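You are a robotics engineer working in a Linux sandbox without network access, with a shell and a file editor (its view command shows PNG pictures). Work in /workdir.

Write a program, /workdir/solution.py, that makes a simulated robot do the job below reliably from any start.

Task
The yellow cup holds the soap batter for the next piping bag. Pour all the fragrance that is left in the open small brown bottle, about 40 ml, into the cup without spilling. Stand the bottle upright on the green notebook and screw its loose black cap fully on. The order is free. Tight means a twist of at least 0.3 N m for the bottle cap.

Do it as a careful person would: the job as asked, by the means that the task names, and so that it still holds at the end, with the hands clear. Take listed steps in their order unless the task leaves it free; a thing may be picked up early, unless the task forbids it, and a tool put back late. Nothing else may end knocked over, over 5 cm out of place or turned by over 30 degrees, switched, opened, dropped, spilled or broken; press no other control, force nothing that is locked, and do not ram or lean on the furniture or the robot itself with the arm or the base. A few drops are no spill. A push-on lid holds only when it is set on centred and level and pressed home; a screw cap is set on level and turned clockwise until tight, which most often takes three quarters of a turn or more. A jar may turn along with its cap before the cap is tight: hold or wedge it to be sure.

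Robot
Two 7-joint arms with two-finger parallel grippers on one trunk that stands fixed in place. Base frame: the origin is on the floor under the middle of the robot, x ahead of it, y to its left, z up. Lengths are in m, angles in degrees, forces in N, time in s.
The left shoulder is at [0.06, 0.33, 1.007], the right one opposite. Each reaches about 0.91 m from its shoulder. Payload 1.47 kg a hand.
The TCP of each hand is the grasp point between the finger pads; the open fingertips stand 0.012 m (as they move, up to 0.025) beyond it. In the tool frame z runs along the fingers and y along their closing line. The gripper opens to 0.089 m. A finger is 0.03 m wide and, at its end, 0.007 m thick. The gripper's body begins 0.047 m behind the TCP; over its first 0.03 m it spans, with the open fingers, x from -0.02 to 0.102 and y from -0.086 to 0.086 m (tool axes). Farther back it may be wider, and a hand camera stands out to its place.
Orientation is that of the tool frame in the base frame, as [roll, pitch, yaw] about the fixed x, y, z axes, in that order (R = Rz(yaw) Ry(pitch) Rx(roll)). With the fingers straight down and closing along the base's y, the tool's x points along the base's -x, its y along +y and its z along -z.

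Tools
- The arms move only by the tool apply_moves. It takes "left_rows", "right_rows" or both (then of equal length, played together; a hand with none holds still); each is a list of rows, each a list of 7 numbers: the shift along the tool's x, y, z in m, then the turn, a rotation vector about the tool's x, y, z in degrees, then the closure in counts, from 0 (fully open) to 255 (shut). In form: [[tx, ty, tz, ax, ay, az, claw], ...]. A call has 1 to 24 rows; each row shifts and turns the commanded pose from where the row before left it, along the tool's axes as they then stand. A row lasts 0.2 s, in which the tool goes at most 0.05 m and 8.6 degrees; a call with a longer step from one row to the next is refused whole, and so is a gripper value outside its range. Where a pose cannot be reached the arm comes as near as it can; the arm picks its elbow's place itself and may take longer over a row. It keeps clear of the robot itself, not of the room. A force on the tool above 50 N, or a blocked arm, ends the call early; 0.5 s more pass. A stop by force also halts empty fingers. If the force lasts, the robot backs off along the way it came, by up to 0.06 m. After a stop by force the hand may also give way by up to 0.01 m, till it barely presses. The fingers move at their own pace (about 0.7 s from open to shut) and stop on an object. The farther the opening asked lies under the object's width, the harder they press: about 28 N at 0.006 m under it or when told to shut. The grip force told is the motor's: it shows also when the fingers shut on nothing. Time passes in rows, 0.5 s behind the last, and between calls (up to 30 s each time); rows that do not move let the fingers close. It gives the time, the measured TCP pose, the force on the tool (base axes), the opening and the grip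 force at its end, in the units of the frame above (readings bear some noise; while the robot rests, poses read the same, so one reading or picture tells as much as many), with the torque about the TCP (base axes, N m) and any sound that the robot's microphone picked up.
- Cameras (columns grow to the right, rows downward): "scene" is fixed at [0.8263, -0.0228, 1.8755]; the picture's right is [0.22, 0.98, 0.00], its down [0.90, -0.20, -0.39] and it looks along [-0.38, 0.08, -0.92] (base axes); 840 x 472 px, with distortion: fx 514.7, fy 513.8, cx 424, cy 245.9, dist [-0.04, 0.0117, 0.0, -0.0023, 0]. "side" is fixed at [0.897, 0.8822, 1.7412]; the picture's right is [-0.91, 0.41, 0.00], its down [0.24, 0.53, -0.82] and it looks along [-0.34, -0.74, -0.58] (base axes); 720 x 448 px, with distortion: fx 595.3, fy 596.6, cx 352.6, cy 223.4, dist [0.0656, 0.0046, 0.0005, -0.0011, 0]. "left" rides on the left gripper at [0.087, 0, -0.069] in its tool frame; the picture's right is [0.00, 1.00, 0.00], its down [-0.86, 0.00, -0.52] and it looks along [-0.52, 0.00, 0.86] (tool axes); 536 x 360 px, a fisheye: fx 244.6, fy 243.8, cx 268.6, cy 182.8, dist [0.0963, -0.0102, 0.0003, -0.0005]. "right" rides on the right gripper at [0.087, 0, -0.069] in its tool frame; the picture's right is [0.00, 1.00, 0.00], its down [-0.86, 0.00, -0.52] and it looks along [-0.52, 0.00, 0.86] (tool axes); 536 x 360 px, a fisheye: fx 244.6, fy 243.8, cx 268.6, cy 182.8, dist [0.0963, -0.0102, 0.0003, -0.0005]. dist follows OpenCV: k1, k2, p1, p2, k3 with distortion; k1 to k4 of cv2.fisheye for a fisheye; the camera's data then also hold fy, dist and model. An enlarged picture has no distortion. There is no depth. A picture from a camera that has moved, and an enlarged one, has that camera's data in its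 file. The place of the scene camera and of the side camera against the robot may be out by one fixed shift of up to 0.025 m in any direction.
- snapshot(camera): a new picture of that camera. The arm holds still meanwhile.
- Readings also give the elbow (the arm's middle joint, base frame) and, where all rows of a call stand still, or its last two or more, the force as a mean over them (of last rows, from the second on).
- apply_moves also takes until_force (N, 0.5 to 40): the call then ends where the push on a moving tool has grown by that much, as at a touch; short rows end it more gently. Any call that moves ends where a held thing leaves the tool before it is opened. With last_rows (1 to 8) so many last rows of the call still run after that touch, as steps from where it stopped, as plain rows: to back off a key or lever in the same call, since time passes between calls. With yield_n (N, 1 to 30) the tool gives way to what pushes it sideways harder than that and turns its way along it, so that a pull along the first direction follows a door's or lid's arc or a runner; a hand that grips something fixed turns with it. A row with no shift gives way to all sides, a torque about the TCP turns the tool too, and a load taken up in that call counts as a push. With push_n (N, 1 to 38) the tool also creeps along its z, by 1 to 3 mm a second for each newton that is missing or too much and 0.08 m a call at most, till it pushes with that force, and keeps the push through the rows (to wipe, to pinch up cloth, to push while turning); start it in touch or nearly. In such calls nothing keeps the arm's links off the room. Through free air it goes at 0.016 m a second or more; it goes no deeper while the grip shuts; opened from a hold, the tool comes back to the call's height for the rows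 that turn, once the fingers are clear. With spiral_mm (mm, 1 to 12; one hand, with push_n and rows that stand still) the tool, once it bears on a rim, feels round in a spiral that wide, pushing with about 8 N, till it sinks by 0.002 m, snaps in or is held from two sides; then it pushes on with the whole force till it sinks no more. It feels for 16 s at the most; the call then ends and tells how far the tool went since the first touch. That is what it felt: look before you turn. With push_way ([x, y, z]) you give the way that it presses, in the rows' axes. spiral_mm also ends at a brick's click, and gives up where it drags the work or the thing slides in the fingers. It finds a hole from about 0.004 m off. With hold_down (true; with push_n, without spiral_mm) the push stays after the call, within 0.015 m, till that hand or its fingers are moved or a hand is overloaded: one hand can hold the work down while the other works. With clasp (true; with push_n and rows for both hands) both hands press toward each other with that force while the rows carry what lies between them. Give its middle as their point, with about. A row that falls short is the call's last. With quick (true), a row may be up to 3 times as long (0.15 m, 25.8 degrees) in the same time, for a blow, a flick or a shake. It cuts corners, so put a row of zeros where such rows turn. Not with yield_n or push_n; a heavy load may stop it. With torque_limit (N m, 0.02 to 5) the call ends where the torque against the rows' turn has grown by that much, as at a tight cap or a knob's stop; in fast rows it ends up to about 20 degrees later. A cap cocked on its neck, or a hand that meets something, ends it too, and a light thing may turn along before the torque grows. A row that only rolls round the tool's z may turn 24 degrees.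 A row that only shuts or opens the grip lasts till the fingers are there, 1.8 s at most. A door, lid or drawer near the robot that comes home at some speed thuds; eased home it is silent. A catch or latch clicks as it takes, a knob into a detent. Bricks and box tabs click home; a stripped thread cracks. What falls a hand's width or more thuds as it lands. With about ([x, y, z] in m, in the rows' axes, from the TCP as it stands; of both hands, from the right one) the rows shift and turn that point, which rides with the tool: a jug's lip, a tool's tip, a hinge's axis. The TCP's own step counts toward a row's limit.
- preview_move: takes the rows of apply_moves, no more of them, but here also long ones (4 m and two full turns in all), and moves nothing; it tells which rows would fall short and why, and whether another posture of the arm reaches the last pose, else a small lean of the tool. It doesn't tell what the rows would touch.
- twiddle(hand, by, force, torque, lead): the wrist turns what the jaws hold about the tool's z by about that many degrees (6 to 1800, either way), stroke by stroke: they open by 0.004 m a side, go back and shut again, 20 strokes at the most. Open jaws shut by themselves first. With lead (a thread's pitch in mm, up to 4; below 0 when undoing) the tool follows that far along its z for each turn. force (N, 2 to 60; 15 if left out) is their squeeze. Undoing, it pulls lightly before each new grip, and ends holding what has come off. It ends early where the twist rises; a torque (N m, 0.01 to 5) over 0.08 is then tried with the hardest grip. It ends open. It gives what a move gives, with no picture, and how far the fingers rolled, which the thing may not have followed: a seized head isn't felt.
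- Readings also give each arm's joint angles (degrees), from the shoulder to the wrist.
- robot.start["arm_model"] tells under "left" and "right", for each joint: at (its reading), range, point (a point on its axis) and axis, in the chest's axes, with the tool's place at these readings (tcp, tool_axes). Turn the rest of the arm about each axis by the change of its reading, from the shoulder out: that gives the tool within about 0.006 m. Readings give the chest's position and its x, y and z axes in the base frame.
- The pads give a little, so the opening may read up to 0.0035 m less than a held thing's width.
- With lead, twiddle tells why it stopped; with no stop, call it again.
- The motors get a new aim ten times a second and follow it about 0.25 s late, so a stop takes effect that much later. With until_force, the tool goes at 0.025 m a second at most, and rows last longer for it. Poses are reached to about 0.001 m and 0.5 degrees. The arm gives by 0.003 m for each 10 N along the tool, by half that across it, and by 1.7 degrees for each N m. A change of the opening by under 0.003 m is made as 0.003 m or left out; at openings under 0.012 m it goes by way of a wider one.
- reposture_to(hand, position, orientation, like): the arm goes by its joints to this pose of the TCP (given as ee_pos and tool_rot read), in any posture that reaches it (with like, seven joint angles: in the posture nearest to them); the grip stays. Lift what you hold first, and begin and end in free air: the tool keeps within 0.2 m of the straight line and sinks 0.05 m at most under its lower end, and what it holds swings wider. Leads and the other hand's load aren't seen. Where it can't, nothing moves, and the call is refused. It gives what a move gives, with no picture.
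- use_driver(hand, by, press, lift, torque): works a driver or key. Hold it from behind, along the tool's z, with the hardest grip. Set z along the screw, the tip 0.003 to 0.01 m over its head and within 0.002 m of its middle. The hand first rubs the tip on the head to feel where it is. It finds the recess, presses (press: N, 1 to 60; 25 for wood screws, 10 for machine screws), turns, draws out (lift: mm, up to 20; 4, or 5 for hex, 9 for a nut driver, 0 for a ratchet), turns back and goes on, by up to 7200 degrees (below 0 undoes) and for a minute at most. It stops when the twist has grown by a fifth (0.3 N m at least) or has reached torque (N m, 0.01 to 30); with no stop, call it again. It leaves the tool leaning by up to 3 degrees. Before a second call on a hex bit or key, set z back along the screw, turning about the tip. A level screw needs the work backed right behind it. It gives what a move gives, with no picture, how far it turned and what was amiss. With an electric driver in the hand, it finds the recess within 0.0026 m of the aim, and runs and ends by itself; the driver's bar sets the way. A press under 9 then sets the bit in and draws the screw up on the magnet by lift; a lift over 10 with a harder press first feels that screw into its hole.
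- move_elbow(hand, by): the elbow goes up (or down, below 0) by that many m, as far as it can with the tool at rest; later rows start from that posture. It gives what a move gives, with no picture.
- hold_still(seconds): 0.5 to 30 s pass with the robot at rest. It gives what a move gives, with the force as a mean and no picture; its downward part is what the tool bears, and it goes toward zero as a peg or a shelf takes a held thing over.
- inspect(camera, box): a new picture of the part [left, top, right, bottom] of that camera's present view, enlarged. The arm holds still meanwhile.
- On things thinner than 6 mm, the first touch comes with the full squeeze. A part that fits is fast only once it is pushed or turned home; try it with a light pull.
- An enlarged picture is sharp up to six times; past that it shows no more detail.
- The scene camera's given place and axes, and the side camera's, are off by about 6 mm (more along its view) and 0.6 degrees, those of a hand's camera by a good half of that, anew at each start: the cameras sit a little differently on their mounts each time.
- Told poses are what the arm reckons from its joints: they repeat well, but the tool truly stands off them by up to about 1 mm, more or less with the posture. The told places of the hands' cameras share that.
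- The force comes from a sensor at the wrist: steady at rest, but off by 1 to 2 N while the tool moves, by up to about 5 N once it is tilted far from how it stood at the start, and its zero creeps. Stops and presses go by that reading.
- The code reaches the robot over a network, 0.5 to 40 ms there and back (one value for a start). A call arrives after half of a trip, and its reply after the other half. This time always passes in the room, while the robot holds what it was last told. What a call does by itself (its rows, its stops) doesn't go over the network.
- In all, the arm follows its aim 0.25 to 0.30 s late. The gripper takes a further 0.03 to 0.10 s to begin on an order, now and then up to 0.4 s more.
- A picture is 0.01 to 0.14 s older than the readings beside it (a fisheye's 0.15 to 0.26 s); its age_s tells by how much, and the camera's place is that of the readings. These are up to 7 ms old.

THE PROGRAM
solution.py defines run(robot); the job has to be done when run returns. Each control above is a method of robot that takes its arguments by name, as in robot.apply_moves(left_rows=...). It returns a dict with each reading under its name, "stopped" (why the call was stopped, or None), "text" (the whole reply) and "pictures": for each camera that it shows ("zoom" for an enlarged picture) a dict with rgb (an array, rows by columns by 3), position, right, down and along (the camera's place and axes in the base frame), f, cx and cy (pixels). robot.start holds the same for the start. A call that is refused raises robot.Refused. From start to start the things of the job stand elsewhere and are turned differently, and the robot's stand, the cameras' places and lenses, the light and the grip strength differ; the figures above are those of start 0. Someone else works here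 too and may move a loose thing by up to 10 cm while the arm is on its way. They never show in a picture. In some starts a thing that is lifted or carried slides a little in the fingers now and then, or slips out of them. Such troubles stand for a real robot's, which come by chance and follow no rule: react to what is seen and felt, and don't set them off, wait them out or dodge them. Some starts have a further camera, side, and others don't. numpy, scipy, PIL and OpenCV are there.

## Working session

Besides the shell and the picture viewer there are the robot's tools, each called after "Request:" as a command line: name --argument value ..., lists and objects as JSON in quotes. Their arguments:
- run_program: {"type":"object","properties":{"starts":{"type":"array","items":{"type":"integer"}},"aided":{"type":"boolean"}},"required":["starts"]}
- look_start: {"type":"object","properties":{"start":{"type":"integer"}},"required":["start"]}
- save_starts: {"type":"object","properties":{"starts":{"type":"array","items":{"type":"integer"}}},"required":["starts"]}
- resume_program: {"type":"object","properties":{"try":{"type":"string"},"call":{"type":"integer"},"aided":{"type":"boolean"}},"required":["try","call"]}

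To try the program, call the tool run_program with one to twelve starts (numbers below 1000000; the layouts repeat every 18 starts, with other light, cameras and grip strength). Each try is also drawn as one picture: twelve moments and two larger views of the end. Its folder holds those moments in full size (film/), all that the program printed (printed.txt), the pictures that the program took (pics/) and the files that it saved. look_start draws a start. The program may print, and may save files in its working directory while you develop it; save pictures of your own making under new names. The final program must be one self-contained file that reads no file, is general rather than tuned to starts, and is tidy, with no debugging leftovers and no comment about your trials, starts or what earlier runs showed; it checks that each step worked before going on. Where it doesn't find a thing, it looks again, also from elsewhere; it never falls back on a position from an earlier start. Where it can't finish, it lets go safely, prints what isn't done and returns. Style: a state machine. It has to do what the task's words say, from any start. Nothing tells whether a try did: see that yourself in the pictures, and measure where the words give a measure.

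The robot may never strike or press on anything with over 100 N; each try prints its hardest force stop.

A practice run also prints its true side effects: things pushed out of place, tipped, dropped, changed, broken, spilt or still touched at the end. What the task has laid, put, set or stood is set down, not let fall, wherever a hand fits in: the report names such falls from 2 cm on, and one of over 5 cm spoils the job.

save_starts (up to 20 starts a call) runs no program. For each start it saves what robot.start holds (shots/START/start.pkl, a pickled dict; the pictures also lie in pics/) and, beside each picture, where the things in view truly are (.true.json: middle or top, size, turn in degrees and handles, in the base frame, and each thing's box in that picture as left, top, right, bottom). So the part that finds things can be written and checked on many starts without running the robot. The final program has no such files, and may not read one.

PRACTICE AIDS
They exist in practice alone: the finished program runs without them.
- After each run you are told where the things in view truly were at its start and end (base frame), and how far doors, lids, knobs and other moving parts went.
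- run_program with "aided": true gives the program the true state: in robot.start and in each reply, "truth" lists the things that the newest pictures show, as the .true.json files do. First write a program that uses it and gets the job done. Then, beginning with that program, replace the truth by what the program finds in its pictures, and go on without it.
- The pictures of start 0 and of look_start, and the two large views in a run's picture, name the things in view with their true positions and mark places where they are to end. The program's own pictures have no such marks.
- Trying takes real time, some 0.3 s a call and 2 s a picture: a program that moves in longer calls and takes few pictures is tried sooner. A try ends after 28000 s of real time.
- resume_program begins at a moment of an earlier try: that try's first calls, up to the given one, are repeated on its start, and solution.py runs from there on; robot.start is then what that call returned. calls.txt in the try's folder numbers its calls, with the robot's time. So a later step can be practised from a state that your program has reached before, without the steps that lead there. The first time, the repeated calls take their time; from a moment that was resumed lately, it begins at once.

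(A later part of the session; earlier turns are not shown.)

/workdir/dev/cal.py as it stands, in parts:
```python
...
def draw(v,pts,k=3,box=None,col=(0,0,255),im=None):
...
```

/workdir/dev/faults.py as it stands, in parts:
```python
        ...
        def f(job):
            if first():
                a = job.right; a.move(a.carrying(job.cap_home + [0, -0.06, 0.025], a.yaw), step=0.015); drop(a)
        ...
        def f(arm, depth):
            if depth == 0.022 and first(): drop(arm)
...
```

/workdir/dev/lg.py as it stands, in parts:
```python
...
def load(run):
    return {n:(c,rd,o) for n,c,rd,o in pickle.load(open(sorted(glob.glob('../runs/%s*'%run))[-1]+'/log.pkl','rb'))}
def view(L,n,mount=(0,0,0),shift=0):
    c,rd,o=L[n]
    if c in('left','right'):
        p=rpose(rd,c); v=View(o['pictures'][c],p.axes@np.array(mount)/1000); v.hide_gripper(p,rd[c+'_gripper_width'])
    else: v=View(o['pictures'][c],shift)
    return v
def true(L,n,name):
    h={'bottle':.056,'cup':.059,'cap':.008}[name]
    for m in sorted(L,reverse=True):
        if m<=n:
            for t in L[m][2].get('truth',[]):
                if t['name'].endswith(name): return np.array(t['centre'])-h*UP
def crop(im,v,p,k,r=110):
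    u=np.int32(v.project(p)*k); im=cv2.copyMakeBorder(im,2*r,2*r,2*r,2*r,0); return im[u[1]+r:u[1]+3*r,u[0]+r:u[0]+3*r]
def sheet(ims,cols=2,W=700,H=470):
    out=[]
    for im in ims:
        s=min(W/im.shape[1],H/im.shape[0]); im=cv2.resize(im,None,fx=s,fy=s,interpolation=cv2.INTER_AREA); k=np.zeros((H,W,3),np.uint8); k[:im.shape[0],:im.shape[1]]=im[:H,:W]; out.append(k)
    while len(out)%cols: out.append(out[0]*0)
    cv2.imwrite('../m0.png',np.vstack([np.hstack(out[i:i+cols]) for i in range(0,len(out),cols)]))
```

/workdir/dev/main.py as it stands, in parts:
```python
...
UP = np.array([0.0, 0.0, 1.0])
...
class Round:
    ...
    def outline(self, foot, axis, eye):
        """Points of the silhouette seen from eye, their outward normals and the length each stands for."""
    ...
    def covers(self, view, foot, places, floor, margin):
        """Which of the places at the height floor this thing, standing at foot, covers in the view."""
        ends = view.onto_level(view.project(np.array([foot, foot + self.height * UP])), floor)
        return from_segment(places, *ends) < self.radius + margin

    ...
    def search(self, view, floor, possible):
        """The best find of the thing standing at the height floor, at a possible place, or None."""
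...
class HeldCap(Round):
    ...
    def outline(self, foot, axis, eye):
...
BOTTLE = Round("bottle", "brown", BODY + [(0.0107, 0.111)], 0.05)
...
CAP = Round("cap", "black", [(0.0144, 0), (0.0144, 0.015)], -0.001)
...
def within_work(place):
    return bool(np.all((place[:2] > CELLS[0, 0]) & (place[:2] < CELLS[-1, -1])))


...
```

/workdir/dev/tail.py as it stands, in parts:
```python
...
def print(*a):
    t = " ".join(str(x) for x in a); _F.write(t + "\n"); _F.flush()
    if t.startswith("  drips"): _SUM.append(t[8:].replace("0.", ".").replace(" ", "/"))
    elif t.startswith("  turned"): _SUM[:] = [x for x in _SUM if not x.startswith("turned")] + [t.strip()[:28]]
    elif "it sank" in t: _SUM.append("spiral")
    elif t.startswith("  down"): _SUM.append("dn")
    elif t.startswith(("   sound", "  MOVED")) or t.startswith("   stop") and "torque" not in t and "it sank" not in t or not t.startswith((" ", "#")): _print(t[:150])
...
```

Request:
run_program --starts '[100,101,102,104,106,107,108,109,110,111]' --aided true

```text
start 100: the program ran to its end; ended at 419 s after 380 calls; force stops 0; side effects: none; picture: runs/029_start100/film.png
truly, at the start (base frame, m): fragrance bottle middle [0.599, 0.031, 0.956], turned 77.0 degrees; plastic cup middle [0.534, 0.309, 0.959], turned -14.0 degrees; notebook middle [0.455, -0.2, 0.906], turned -3.0 degrees; bottle cap middle [0.45, 0.05, 0.908], turned -90.0 degrees
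truly, at the end (base frame, m): fragrance bottle middle [0.46, -0.212, 0.969], turned 48.0 degrees; plastic cup middle [0.534, 0.309, 0.959], turned -14.0 degrees; notebook middle [0.454, -0.206, 0.906], turned -3.0 degrees; silicone spatula middle [0.487, -0.58, 0.904], turned -6.0 degrees; teaspoon middle [0.53, -0.47, 0.907], turned -15.0 degrees; batter jug middle [0.711, -0.621, 0.973], turned 30.0 degrees
truly, parts that move: tare key slides from 0 (shut) to 2 (open) mm: -0 at the start, -0 to -0 on the way, -0 at the end; yellow clip bar turns from 0 (shut) to 60 (open) degrees: 52 at the start, 52 to 52 on the way, 52 at the end; yellow clip hook turns from 0 (shut) to 20 (open) degrees: -0 at the start, -0 to -0 on the way, -0 at the end
FAULT drop_low
carry_cap: the held thing left the tool (injected)
   stop 165 stopped in row 9 (right hand): the held thing left the tool; the commanded pose is now the
carry_cap: stopped in row 9 (right hand): the held thing left the tool; the commanded pose is now the measured one
take_cap: the fingertips did not meet the ground beside the cap
take_cap: the fingertips did not meet the ground beside the cap
take_cap: the fingertips did not meet the ground beside the cap
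take_cap: the fingertips did not meet the ground beside the cap
take_cap: the fingertips did not meet the ground beside the cap
take_cap: the fingertips did not meet the ground beside the cap
take_cap: the fingertips did not meet the ground beside the cap
take_cap: the fingertips did not meet the ground beside the cap
take_cap: the fingertips did not meet the ground beside the cap
take_cap: the fingertips did not meet the ground beside the cap
Not done: screwing the cap tight.
cpu 25 dn

start 101: the program ran to its end; ended at 327 s after 261 calls; force stops 0; side effects: none; picture: runs/029_start101/film.png
truly, at the start (base frame, m): fragrance bottle middle [0.719, 0.013, 0.956], turned -34.0 degrees; plastic cup middle [0.686, 0.192, 0.959], turned 180.0 degrees; notebook middle [0.553, -0.316, 0.906], turned 132.0 degrees
truly, at the end (base frame, m): fragrance bottle middle [0.548, -0.317, 0.969], turned -54.0 degrees; plastic cup middle [0.686, 0.192, 0.959], turned 180.0 degrees; notebook middle [0.553, -0.316, 0.906], turned 132.0 degrees; bottle cap middle [0.583, -0.339, 0.921], turned -90.0 degrees; silicone spatula middle [0.587, -0.63, 0.904], turned -6.0 degrees; teaspoon middle [0.63, -0.52, 0.907], turned -15.0 degrees
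truly, parts that move: tare key slides from 0 (shut) to 2 (open) mm: -0 at the start, -0 to -0 on the way, -0 at the end; yellow clip bar turns from 0 (shut) to 60 (open) degrees: 52 at the start, 52 to 52 on the way, 52 at the end; yellow clip hook turns from 0 (shut) to 20 (open) degrees: -0 at the start, -0 to -0 on the way, -0 at the end; top right unit drawer slides from 0 (shut) to 475 (open) mm: 0 at the start, 0 to 0 on the way, 0 at the end
FAULT drop_wait
   sound 133 ['heard: thud']
carry_cap: the held thing left the tool (injected)
take_cap: the cap is not where it was seen
take_cap: the cap is not where it was seen
take_cap: the cap is not where it was seen
take_cap: the cap is not where it was seen
take_cap: the cap is not where it was seen
take_cap: the cap is not where it was seen
take_cap: the cap is not where it was seen
take_cap: the cap is not where it was seen
take_cap: the cap is not where it was seen
take_cap: the cap is not where it was seen
take_cap: the cap is not where it was seen
Not done: screwing the cap tight.
cpu 24 dn

start 102: the program ran to its end; ended at 350 s after 294 calls; force stops 0; side effects: none; picture: runs/029_start102/film.png
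truly, at the start (base frame, m): fragrance bottle middle [0.6, 0.047, 0.956], turned 107.0 degrees; plastic cup middle [0.626, 0.26, 0.959], turned 24.0 degrees; notebook middle [0.574, -0.234, 0.906], turned 149.0 degrees; bottle cap middle [0.5, 0.0, 0.908], turned -90.0 degrees
truly, at the end (base frame, m): fragrance bottle middle [0.571, -0.239, 0.969], turned 75.0 degrees; plastic cup middle [0.626, 0.26, 0.959], turned 24.0 degrees; notebook middle [0.574, -0.234, 0.906], turned 149.0 degrees; bottle cap middle [0.571, -0.239, 1.023], turned -92.0 degrees; teaspoon middle [0.58, -0.52, 0.907], turned -15.0 degrees; silicone spatula middle [0.537, -0.63, 0.904], turned -6.0 degrees
truly, parts that move: yellow clip bar turns from 0 (shut) to 60 (open) degrees: 52 at the start, 52 to 52 on the way, 52 at the end; yellow clip hook turns from 0 (shut) to 20 (open) degrees: -0 at the start, -0 to -0 on the way, -0 at the end; tare key slides from 0 (shut) to 2 (open) mm: -0 at the start, -0 to -0 on the way, -0 at the end; top right unit drawer slides from 0 (shut) to 475 (open) mm: 0 at the start, 0 to 0 on the way, 0 at the end
FAULT drop_neck
seat_cap: the held thing left the tool (injected)
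take_cap: the cap is not where it was seen
take_cap: the cap is not where it was seen
take_cap: the cap is not where it was seen
take_cap: the cap is not where it was seen
take_cap: the cap is not where it was seen
take_cap: the cap is not where it was seen
take_cap: the cap is not where it was seen
take_cap: the cap is not where it was seen
take_cap: the cap is not where it was seen
take_cap: the cap is not where it was seen
take_cap: the cap is not where it was seen
Not done: screwing the cap tight.
cpu 32 dn dn

start 104: the program ran to its end; ended at 285 s after 234 calls; force stops 0; side effects: none; picture: runs/029_start104/film.png
truly, at the start (base frame, m): fragrance bottle middle [0.666, -0.036, 0.956], turned 61.0 degrees; plastic cup middle [0.666, 0.157, 0.959], turned -36.0 degrees; notebook middle [0.57, -0.298, 0.906], turned 105.0 degrees; bottle cap middle [0.55, 0.0, 0.908], turned -90.0 degrees
truly, at the end (base frame, m): fragrance bottle middle [0.572, -0.301, 0.969], turned 19.0 degrees; plastic cup middle [0.666, 0.157, 0.959], turned -36.0 degrees; notebook middle [0.57, -0.298, 0.906], turned 105.0 degrees; bottle cap middle [0.572, -0.301, 1.02], turned -79.0 degrees; silicone spatula middle [0.587, -0.63, 0.904], turned -6.0 degrees; teaspoon middle [0.63, -0.52, 0.907], turned -15.0 degrees
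truly, parts that move: tare key slides from 0 (shut) to 2 (open) mm: -0 at the start, -0 to -0 on the way, -0 at the end; yellow clip bar turns from 0 (shut) to 60 (open) degrees: 52 at the start, 52 to 52 on the way, 52 at the end; yellow clip hook turns from 0 (shut) to 20 (open) degrees: -0 at the start, -0 to -0 on the way, -0 at the end
FAULT bottle
take_bottle: the bottle is not where it was seen
The cap is tight at 0.43 N m, after 351 degrees.
The job is done.
cpu 13 dn dn

start 106: the program ran to its end; ended at 286 s after 239 calls; force stops 0; side effects: none; picture: runs/029_start106/film.png
truly, at the start (base frame, m): fragrance bottle middle [0.687, 0.007, 0.956], turned -162.0 degrees; plastic cup middle [0.593, 0.141, 0.959], turned -167.0 degrees; notebook middle [0.498, -0.312, 0.906], turned -157.0 degrees; bottle cap middle [0.5, 0.0, 0.908], turned -90.0 degrees
truly, at the end (base frame, m): fragrance bottle middle [0.489, -0.322, 0.969], turned 157.0 degrees; plastic cup middle [0.593, 0.141, 0.959], turned -167.0 degrees; notebook middle [0.498, -0.312, 0.906], turned -157.0 degrees; bottle cap middle [0.489, -0.322, 1.02], turned -79.0 degrees; teaspoon middle [0.58, -0.52, 0.907], turned -15.0 degrees; silicone spatula middle [0.537, -0.63, 0.904], turned -6.0 degrees
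truly, parts that move: tare key slides from 0 (shut) to 2 (open) mm: -0 at the start, -0 to -0 on the way, -0 at the end; yellow clip bar turns from 0 (shut) to 60 (open) degrees: 52 at the start, 52 to 52 on the way, 52 at the end; yellow clip hook turns from 0 (shut) to 20 (open) degrees: -0 at the start, -0 to -0 on the way, -0 at the end; top right unit drawer slides from 0 (shut) to 475 (open) mm: 0 at the start, 0 to 0 on the way, 0 at the end
FAULT notebook
  MOVED {'notebook': Notebook(middle=array([ 0.5, -0.3,  0.9]), corners=array([[ 0.4, -0.3],
       [ 0.5, -0.4],
       [ 0.6, -0.4],
       [ 0.5, -
The cap is tight at 0.42 N m, after 353 degrees.
The job is done.
cpu 12 dn dn

start 107: the program ran to its end; ended at 277 s after 225 calls; force stops 0; side effects: none; picture: runs/029_start107/film.png
truly, at the start (base frame, m): fragrance bottle middle [0.584, -0.051, 0.956], turned 69.0 degrees; plastic cup middle [0.588, 0.147, 0.959], turned 78.0 degrees; notebook middle [0.555, -0.218, 0.906], turned 93.0 degrees; bottle cap middle [0.5, 0.0, 0.908], turned -90.0 degrees
truly, at the end (base frame, m): fragrance bottle middle [0.557, -0.214, 0.969], turned 47.0 degrees; plastic cup middle [0.588, 0.147, 0.959], turned 78.0 degrees; notebook middle [0.555, -0.218, 0.906], turned 93.0 degrees; teaspoon middle [0.58, -0.52, 0.907], turned -15.0 degrees; silicone spatula middle [0.537, -0.63, 0.904], turned -6.0 degrees; bottle cap middle [0.557, -0.214, 1.02], turned -80.0 degrees
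truly, parts that move: tare key slides from 0 (shut) to 2 (open) mm: -0 at the start, -0 to -0 on the way, -0 at the end; yellow clip bar turns from 0 (shut) to 60 (open) degrees: 52 at the start, 52 to 52 on the way, 52 at the end; yellow clip hook turns from 0 (shut) to 20 (open) degrees: -0 at the start, -0 to -0 on the way, -0 at the end
FAULT cup
  MOVED {'cup': array([0.6, 0.1, 0.9])}
The cap is tight at 0.43 N m, after 352 degrees.
The job is done.
cpu 11 dn dn

start 108: the program ran to its end; ended at 289 s after 235 calls; force stops 0; side effects: none; picture: runs/029_start108/film.png
truly, at the start (base frame, m): fragrance bottle middle [0.763, 0.027, 0.956], turned -143.0 degrees; plastic cup middle [0.662, 0.186, 0.959], turned 84.0 degrees; notebook middle [0.615, -0.152, 0.906], turned -7.0 degrees; bottle cap middle [0.55, 0.05, 0.908], turned -90.0 degrees
truly, at the end (base frame, m): fragrance bottle middle [0.616, -0.161, 0.969], turned -180.0 degrees; plastic cup middle [0.662, 0.186, 0.959], turned 84.0 degrees; notebook middle [0.615, -0.152, 0.906], turned -7.0 degrees; silicone spatula middle [0.588, -0.58, 0.904], turned -6.0 degrees; teaspoon middle [0.63, -0.47, 0.907], turned -15.0 degrees
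truly, parts that move: tare key slides from 0 (shut) to 2 (open) mm: -0 at the start, -0 to -0 on the way, -0 at the end; yellow clip bar turns from 0 (shut) to 60 (open) degrees: 52 at the start, 52 to 52 on the way, 52 at the end; yellow clip hook turns from 0 (shut) to 20 (open) degrees: -0 at the start, -0 to -0 on the way, -0 at the end
FAULT cap
take_cap: the cap is not where it was seen
The cap is tight at 0.43 N m, after 353 degrees.
The job is done.
cpu 11 dn dn

start 109: the program ran to its end; ended at 1276 s after 753 calls; force stops 0; side effects: none; picture: runs/029_start109/film.png
truly, at the start (base frame, m): fragrance bottle middle [0.587, 0.013, 0.956], turned 63.0 degrees; plastic cup middle [0.602, 0.108, 0.959], turned -22.0 degrees; notebook middle [0.498, -0.361, 0.906], turned -28.0 degrees; bottle cap middle [0.5, -0.05, 0.908], turned -90.0 degrees
truly, at the end (base frame, m): fragrance bottle middle [0.489, -0.375, 0.969], turned 8.0 degrees; plastic cup middle [0.602, 0.108, 0.959], turned -22.0 degrees; notebook middle [0.498, -0.361, 0.906], turned -28.0 degrees; teaspoon middle [0.58, -0.57, 0.907], turned -15.0 degrees; silicone spatula middle [0.537, -0.68, 0.904], turned -6.0 degrees
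truly, parts that move: yellow clip bar turns from 0 (shut) to 60 (open) degrees: 52 at the start, 52 to 52 on the way, 52 at the end; yellow clip hook turns from 0 (shut) to 20 (open) degrees: -0 at the start, -0 to -0 on the way, -0 at the end; tare key slides from 0 (shut) to 2 (open) mm: -0 at the start, -0 to -0 on the way, -0 at the end; top right unit drawer slides from 0 (shut) to 475 (open) mm: 0 at the start, 0 to 0 on the way, 0 at the end
FAULT fetch
   stop 128 stopped in row 10 (right hand): the held thing left the tool; the commanded pose is now th
   sound 128 ['heard: thud']
recover: stopped in row 10 (right hand): the held thing left the tool; the commanded pose is now the measured one
seat_cap: the cap does not go down over the neck
seat_cap: the cap does not go down over the neck
seat_cap: the cap does not go down over the neck
seat_cap: the cap does not go down over the neck
recover: the right hand fell short of its pose
take_cap: the cap is not where it was seen
seat_cap: the cap does not go down over the neck
seat_cap: the cap does not go down over the neck
take_cap: the cap is not where it was seen
seat_cap: the cap does not go down over the neck
   stop 748 stopped in row 21 (right hand): the held thing left the tool; the commanded pose is now th
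   sound 748 ['heard: thud']
recover: stopped in row 21 (right hand): the held thing left the tool; the commanded pose is now the measured one
Not done: screwing the cap tight.
cpu 36 dn dn dn dn dn dn dn dn dn dn dn dn dn dn

start 110: the program ran to its end; ended at 332 s after 262 calls; force stops 0; side effects: none; picture: runs/029_start110/film.png
truly, at the start (base frame, m): fragrance bottle middle [0.633, 0.053, 0.956], turned 16.0 degrees; plastic cup middle [0.637, 0.31, 0.959], turned -178.0 degrees; notebook middle [0.582, -0.232, 0.906], turned -5.0 degrees; bottle cap middle [0.5, 0.05, 0.908], turned -90.0 degrees
truly, at the end (base frame, m): fragrance bottle middle [0.578, -0.24, 0.969], turned -19.0 degrees; plastic cup middle [0.637, 0.31, 0.959], turned -178.0 degrees; notebook middle [0.582, -0.232, 0.906], turned -5.0 degrees; silicone spatula middle [0.538, -0.58, 0.904], turned -6.0 degrees; teaspoon middle [0.58, -0.47, 0.907], turned -15.0 degrees; bottle cap middle [0.578, -0.24, 1.02], turned -86.0 degrees
truly, parts that move: tare key slides from 0 (shut) to 2 (open) mm: -0 at the start, -0 to -0 on the way, -0 at the end; yellow clip bar turns from 0 (shut) to 60 (open) degrees: 52 at the start, 52 to 52 on the way, 52 at the end; yellow clip hook turns from 0 (shut) to 20 (open) degrees: -0 at the start, -0 to -0 on the way, -0 at the end
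FAULT screw
screw_cap: injected
The cap is tight at 0.43 N m, after 357 degrees.
The job is done.
cpu 14 dn dn dn

start 111: the program ran to its end; ended at 391 s after 303 calls; force stops 0; side effects: none; picture: runs/029_start111/film.png
truly, at the start (base frame, m): fragrance bottle middle [0.763, 0.052, 0.956], turned 107.0 degrees; plastic cup middle [0.666, 0.301, 0.959], turned 48.0 degrees; notebook middle [0.534, -0.226, 0.906], turned -51.0 degrees
truly, at the end (base frame, m): fragrance bottle middle [0.539, -0.233, 0.969], turned 57.0 degrees; plastic cup middle [0.666, 0.301, 0.959], turned 48.0 degrees; notebook middle [0.534, -0.226, 0.906], turned -51.0 degrees; bottle cap middle [0.539, -0.233, 1.02], turned -10.0 degrees; silicone spatula middle [0.587, -0.58, 0.904], turned -6.0 degrees; teaspoon middle [0.63, -0.47, 0.907], turned -15.0 degrees
truly, parts that move: tare key slides from 0 (shut) to 2 (open) mm: -0 at the start, -0 to -0 on the way, -0 at the end; yellow clip bar turns from 0 (shut) to 60 (open) degrees: 52 at the start, 52 to 52 on the way, 52 at the end; yellow clip hook turns from 0 (shut) to 20 (open) degrees: -0 at the start, -0 to -0 on the way, -0 at the end
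FAULT ease
ease_cap: the cap bound before it was down
The cap is tight at 0.42 N m, after 423 degrees.
The job is done.
cpu 12 dn dn dn
```

```bash
cd /workdir/dev; cat > q7.py <<'EOF'
from lg import *
ims=[]
for run,ns in (('029_start100',(170,200)),('029_start101',(135,150)),('029_start102',(165,190)),('029_start109',(129,160))):
    L=load(run); got=[]
    for n in sorted(L):
        if ns[0]<n<ns[1] and L[n][0] in('scene','right') and L[n][0] not in got:
            got.append(L[n][0]); v=view(L,n); t=[t for t in L[n][2]['truth'] if t['name']=='bottle cap']; print(run,n,L[n][0],t and (t[0]['centre'],t[0]['tilt']))
            ft=true(L,n,'cap'); ims.append(crop(draw(v,ft[None],4 if L[n][0]=='scene' else 3),v,ft,4 if L[n][0]=='scene' else 3,190))
sheet(ims,4,380,380)
EOF
python q7.py; grep -A12 "# recover 165" ../runs/029_start100/trace.txt | cut -c1-110;  grep -A32 "# fetch_cap" ../runs/029_start109/trace.txt | cut -c1-110
```

```text
029_start100 171 scene []
029_start100 176 right ([0.475, -0.09, 0.914], 148)
029_start101 141 scene ([0.583, -0.339, 0.921], 0)
029_start101 146 right ([0.583, -0.339, 0.921], 0)
029_start102 174 scene ([0.571, -0.239, 1.023], 0)
029_start102 179 right ([0.571, -0.239, 1.023], 0)
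029_start109 134 scene []
029_start109 139 right ([0.512, -0.116, 0.908], 180)
# recover 165 t 183.4
# survey 170 t 191.0
# take_cap 171 t 191.0
  confirm cap err [-3.2  2.3 -5.8] tilt 148
  confirm cap err [-4.5  1.0 -5.8] tilt 148
  feel True z 0.9346 
take_cap: the fingertips did not meet the ground beside the cap
# recover 186 t 207.2
# survey 191 t 214.8
# take_cap 192 t 214.8
  confirm cap err [-2.7  1.6 -5.8] tilt 151
  confirm cap err [-4.0  0.8 -5.8] tilt 151
  feel True z 0.9349 
# fetch_cap 126 t 140.8
# recover 126 t 140.8
   stop 128 stopped in row 10 (right hand): the held thing left the tool; the commanded pose is now th
   sound 128 ['heard: thud']
recover: stopped in row 10 (right hand): the held thing left the tool; the commanded pose is now the measured 
# recover 128 t 143.9
# survey 133 t 150.5
# take_cap 134 t 150.5
  confirm cap err [-2.8  5.4 -2.3] tilt 180
  confirm cap err [-3.7  5.3 -2.3] tilt 180
  feel True z 0.9238 
  confirm cap err [-1.9  4.3  1.2] tilt 180
# carry_cap 152 t 168.2
# hold_bottle 154 t 175.5
  confirm bottle err [ 0.1  0.2 -2.3] tilt 0
  confirm bottle err [-0.6  0.3 -2.3] tilt 0
  confirm bottle err [-1.2  0.4 -2.3] tilt 0
# seat_cap 171 t 194.1
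  grip 175 l [-43.7   0.9  19.5] 15 err [-1.6  0.1 -0.7] tilt 0 w 0.0472
  cap fit (array([4.6, 1.5, 2.6]), '0.76 0.69')
  grip 175 r [ 7.2  1.5 28.5] 90 err [ 1.0 -1.0 -2.2] tilt 178 w 0.0293
  feel True z 1.0512 foot 1.0227
  grip 185 l [-43.7   0.8  19.5] 15 err [-0.8  0.1 -0.8] tilt 0 w 0.0472
  cap fit (array([ 0.0, -0.2, -0.3]), '0.74 0.67')
  grip 185 r [ 7.1  1.2 28.2] 90 err [ 1.0 -1.5 -2.7] tilt 178 w 0.0293
  feel True z 1.0511 foot 1.0228
  grip 195 l [-43.7   0.9  19.4] 15 err [-1.7  0.2 -0.8] tilt 0 w 0.0472
  cap fit (array([0.0, 0.0, 0.1]), '0.76 0.66')
  grip 195 r [ 7.1  1.2 28.3] 90 err [ 0.9 -1.1 -3.0] tilt 178 w 0.0289
  feel True z 1.0512 foot 1.0229
seat_cap: the cap does not go down over the neck
# recover 201 t 275.1
  feel True z 0.9595 foot 0.9122
```

View /workdir/m0.png

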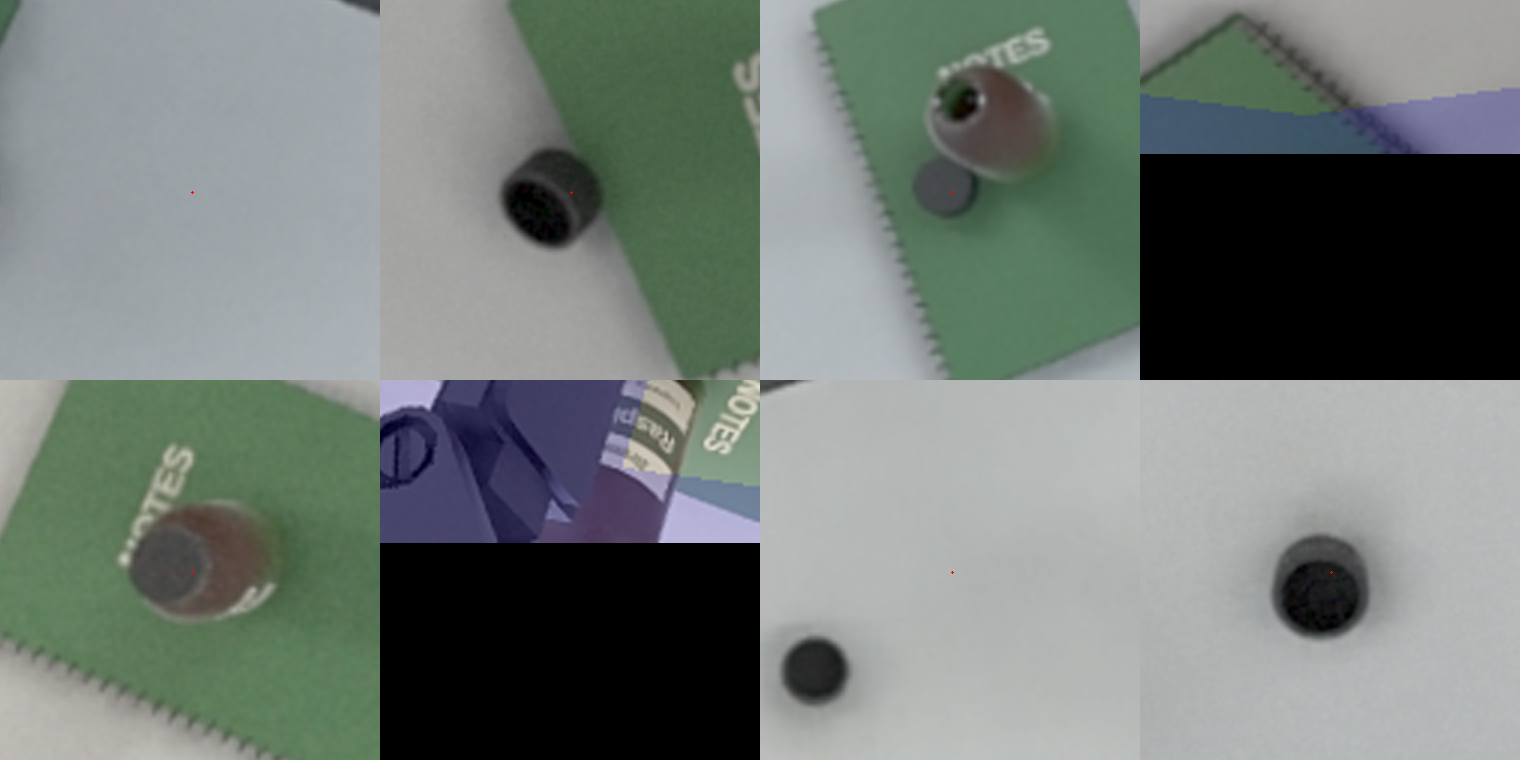

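```bash
cd /workdir/dev; cat > q7.py <<'EOF'
from lg import *
ims=[]
for run,ns in (('029_start101',(135,147)),('029_start102',(165,180))):
    L=load(run)
    for n in sorted(L):
        if ns[0]<n<ns[1] and L[n][0] in('scene','side'):
            v=view(L,n); b=true(L,n,'bottle'); f=CAP.search(v,.9,lambda p: within_work(p) and not BOTTLE.covers(v,b,p,.9,-.004)); print(run,n,L[n][0],f and (f.foot*1000,f.match,f.seen),b*1000)
            if f: ims.append(crop(draw(v,CAP.outline(f.foot,UP,v.eye)[0],4),v,f.foot,4,190))
sheet(ims,2,380,380)
EOF
python q7.py; grep -B9 -A3 "fell short" ../runs/029_start109/trace.txt | cut -c1-110
```

```text
029_start101 141 scene (array([ 868.4, -312.3,  900. ]), 0.6257374416808748, 1.0) [ 548. -317.  913.]
029_start102 174 scene (array([ 752.4, -363.6,  900. ]), 0.6185669720029545, 0.6863366011082458) [ 571. -239.  913.]
  feel True z 1.0518 foot 1.0225
  grip 448 l [-44.0   0.7  19.0] 15 err [-0.5  0.8 -0.7] tilt 0 w 0.0468
  cap fit (array([ 0.5, -0.0, -0.0]), '0.77 0.67')
  grip 448 r [ 7.6  1.2 29.3] 90 err [ 1.6 -1.5 -2.2] tilt 179 w 0.0283
  feel True z 1.0525 foot 1.0232
seat_cap: the cap does not go down over the neck
# recover 454 t 742.1
  feel True z 0.9596 foot 0.9122
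  down {'bottle': [490, -371, 911], 'cup': [602, 110, 898]}
recover: the right hand fell short of its pose
# recover 464 t 764.0
  feel True z 0.9279 foot 0.8986
  down {'bottle': [490, -371, 911], 'cup': [602, 110, 898], 'cap': [487, -112, 898]}
```

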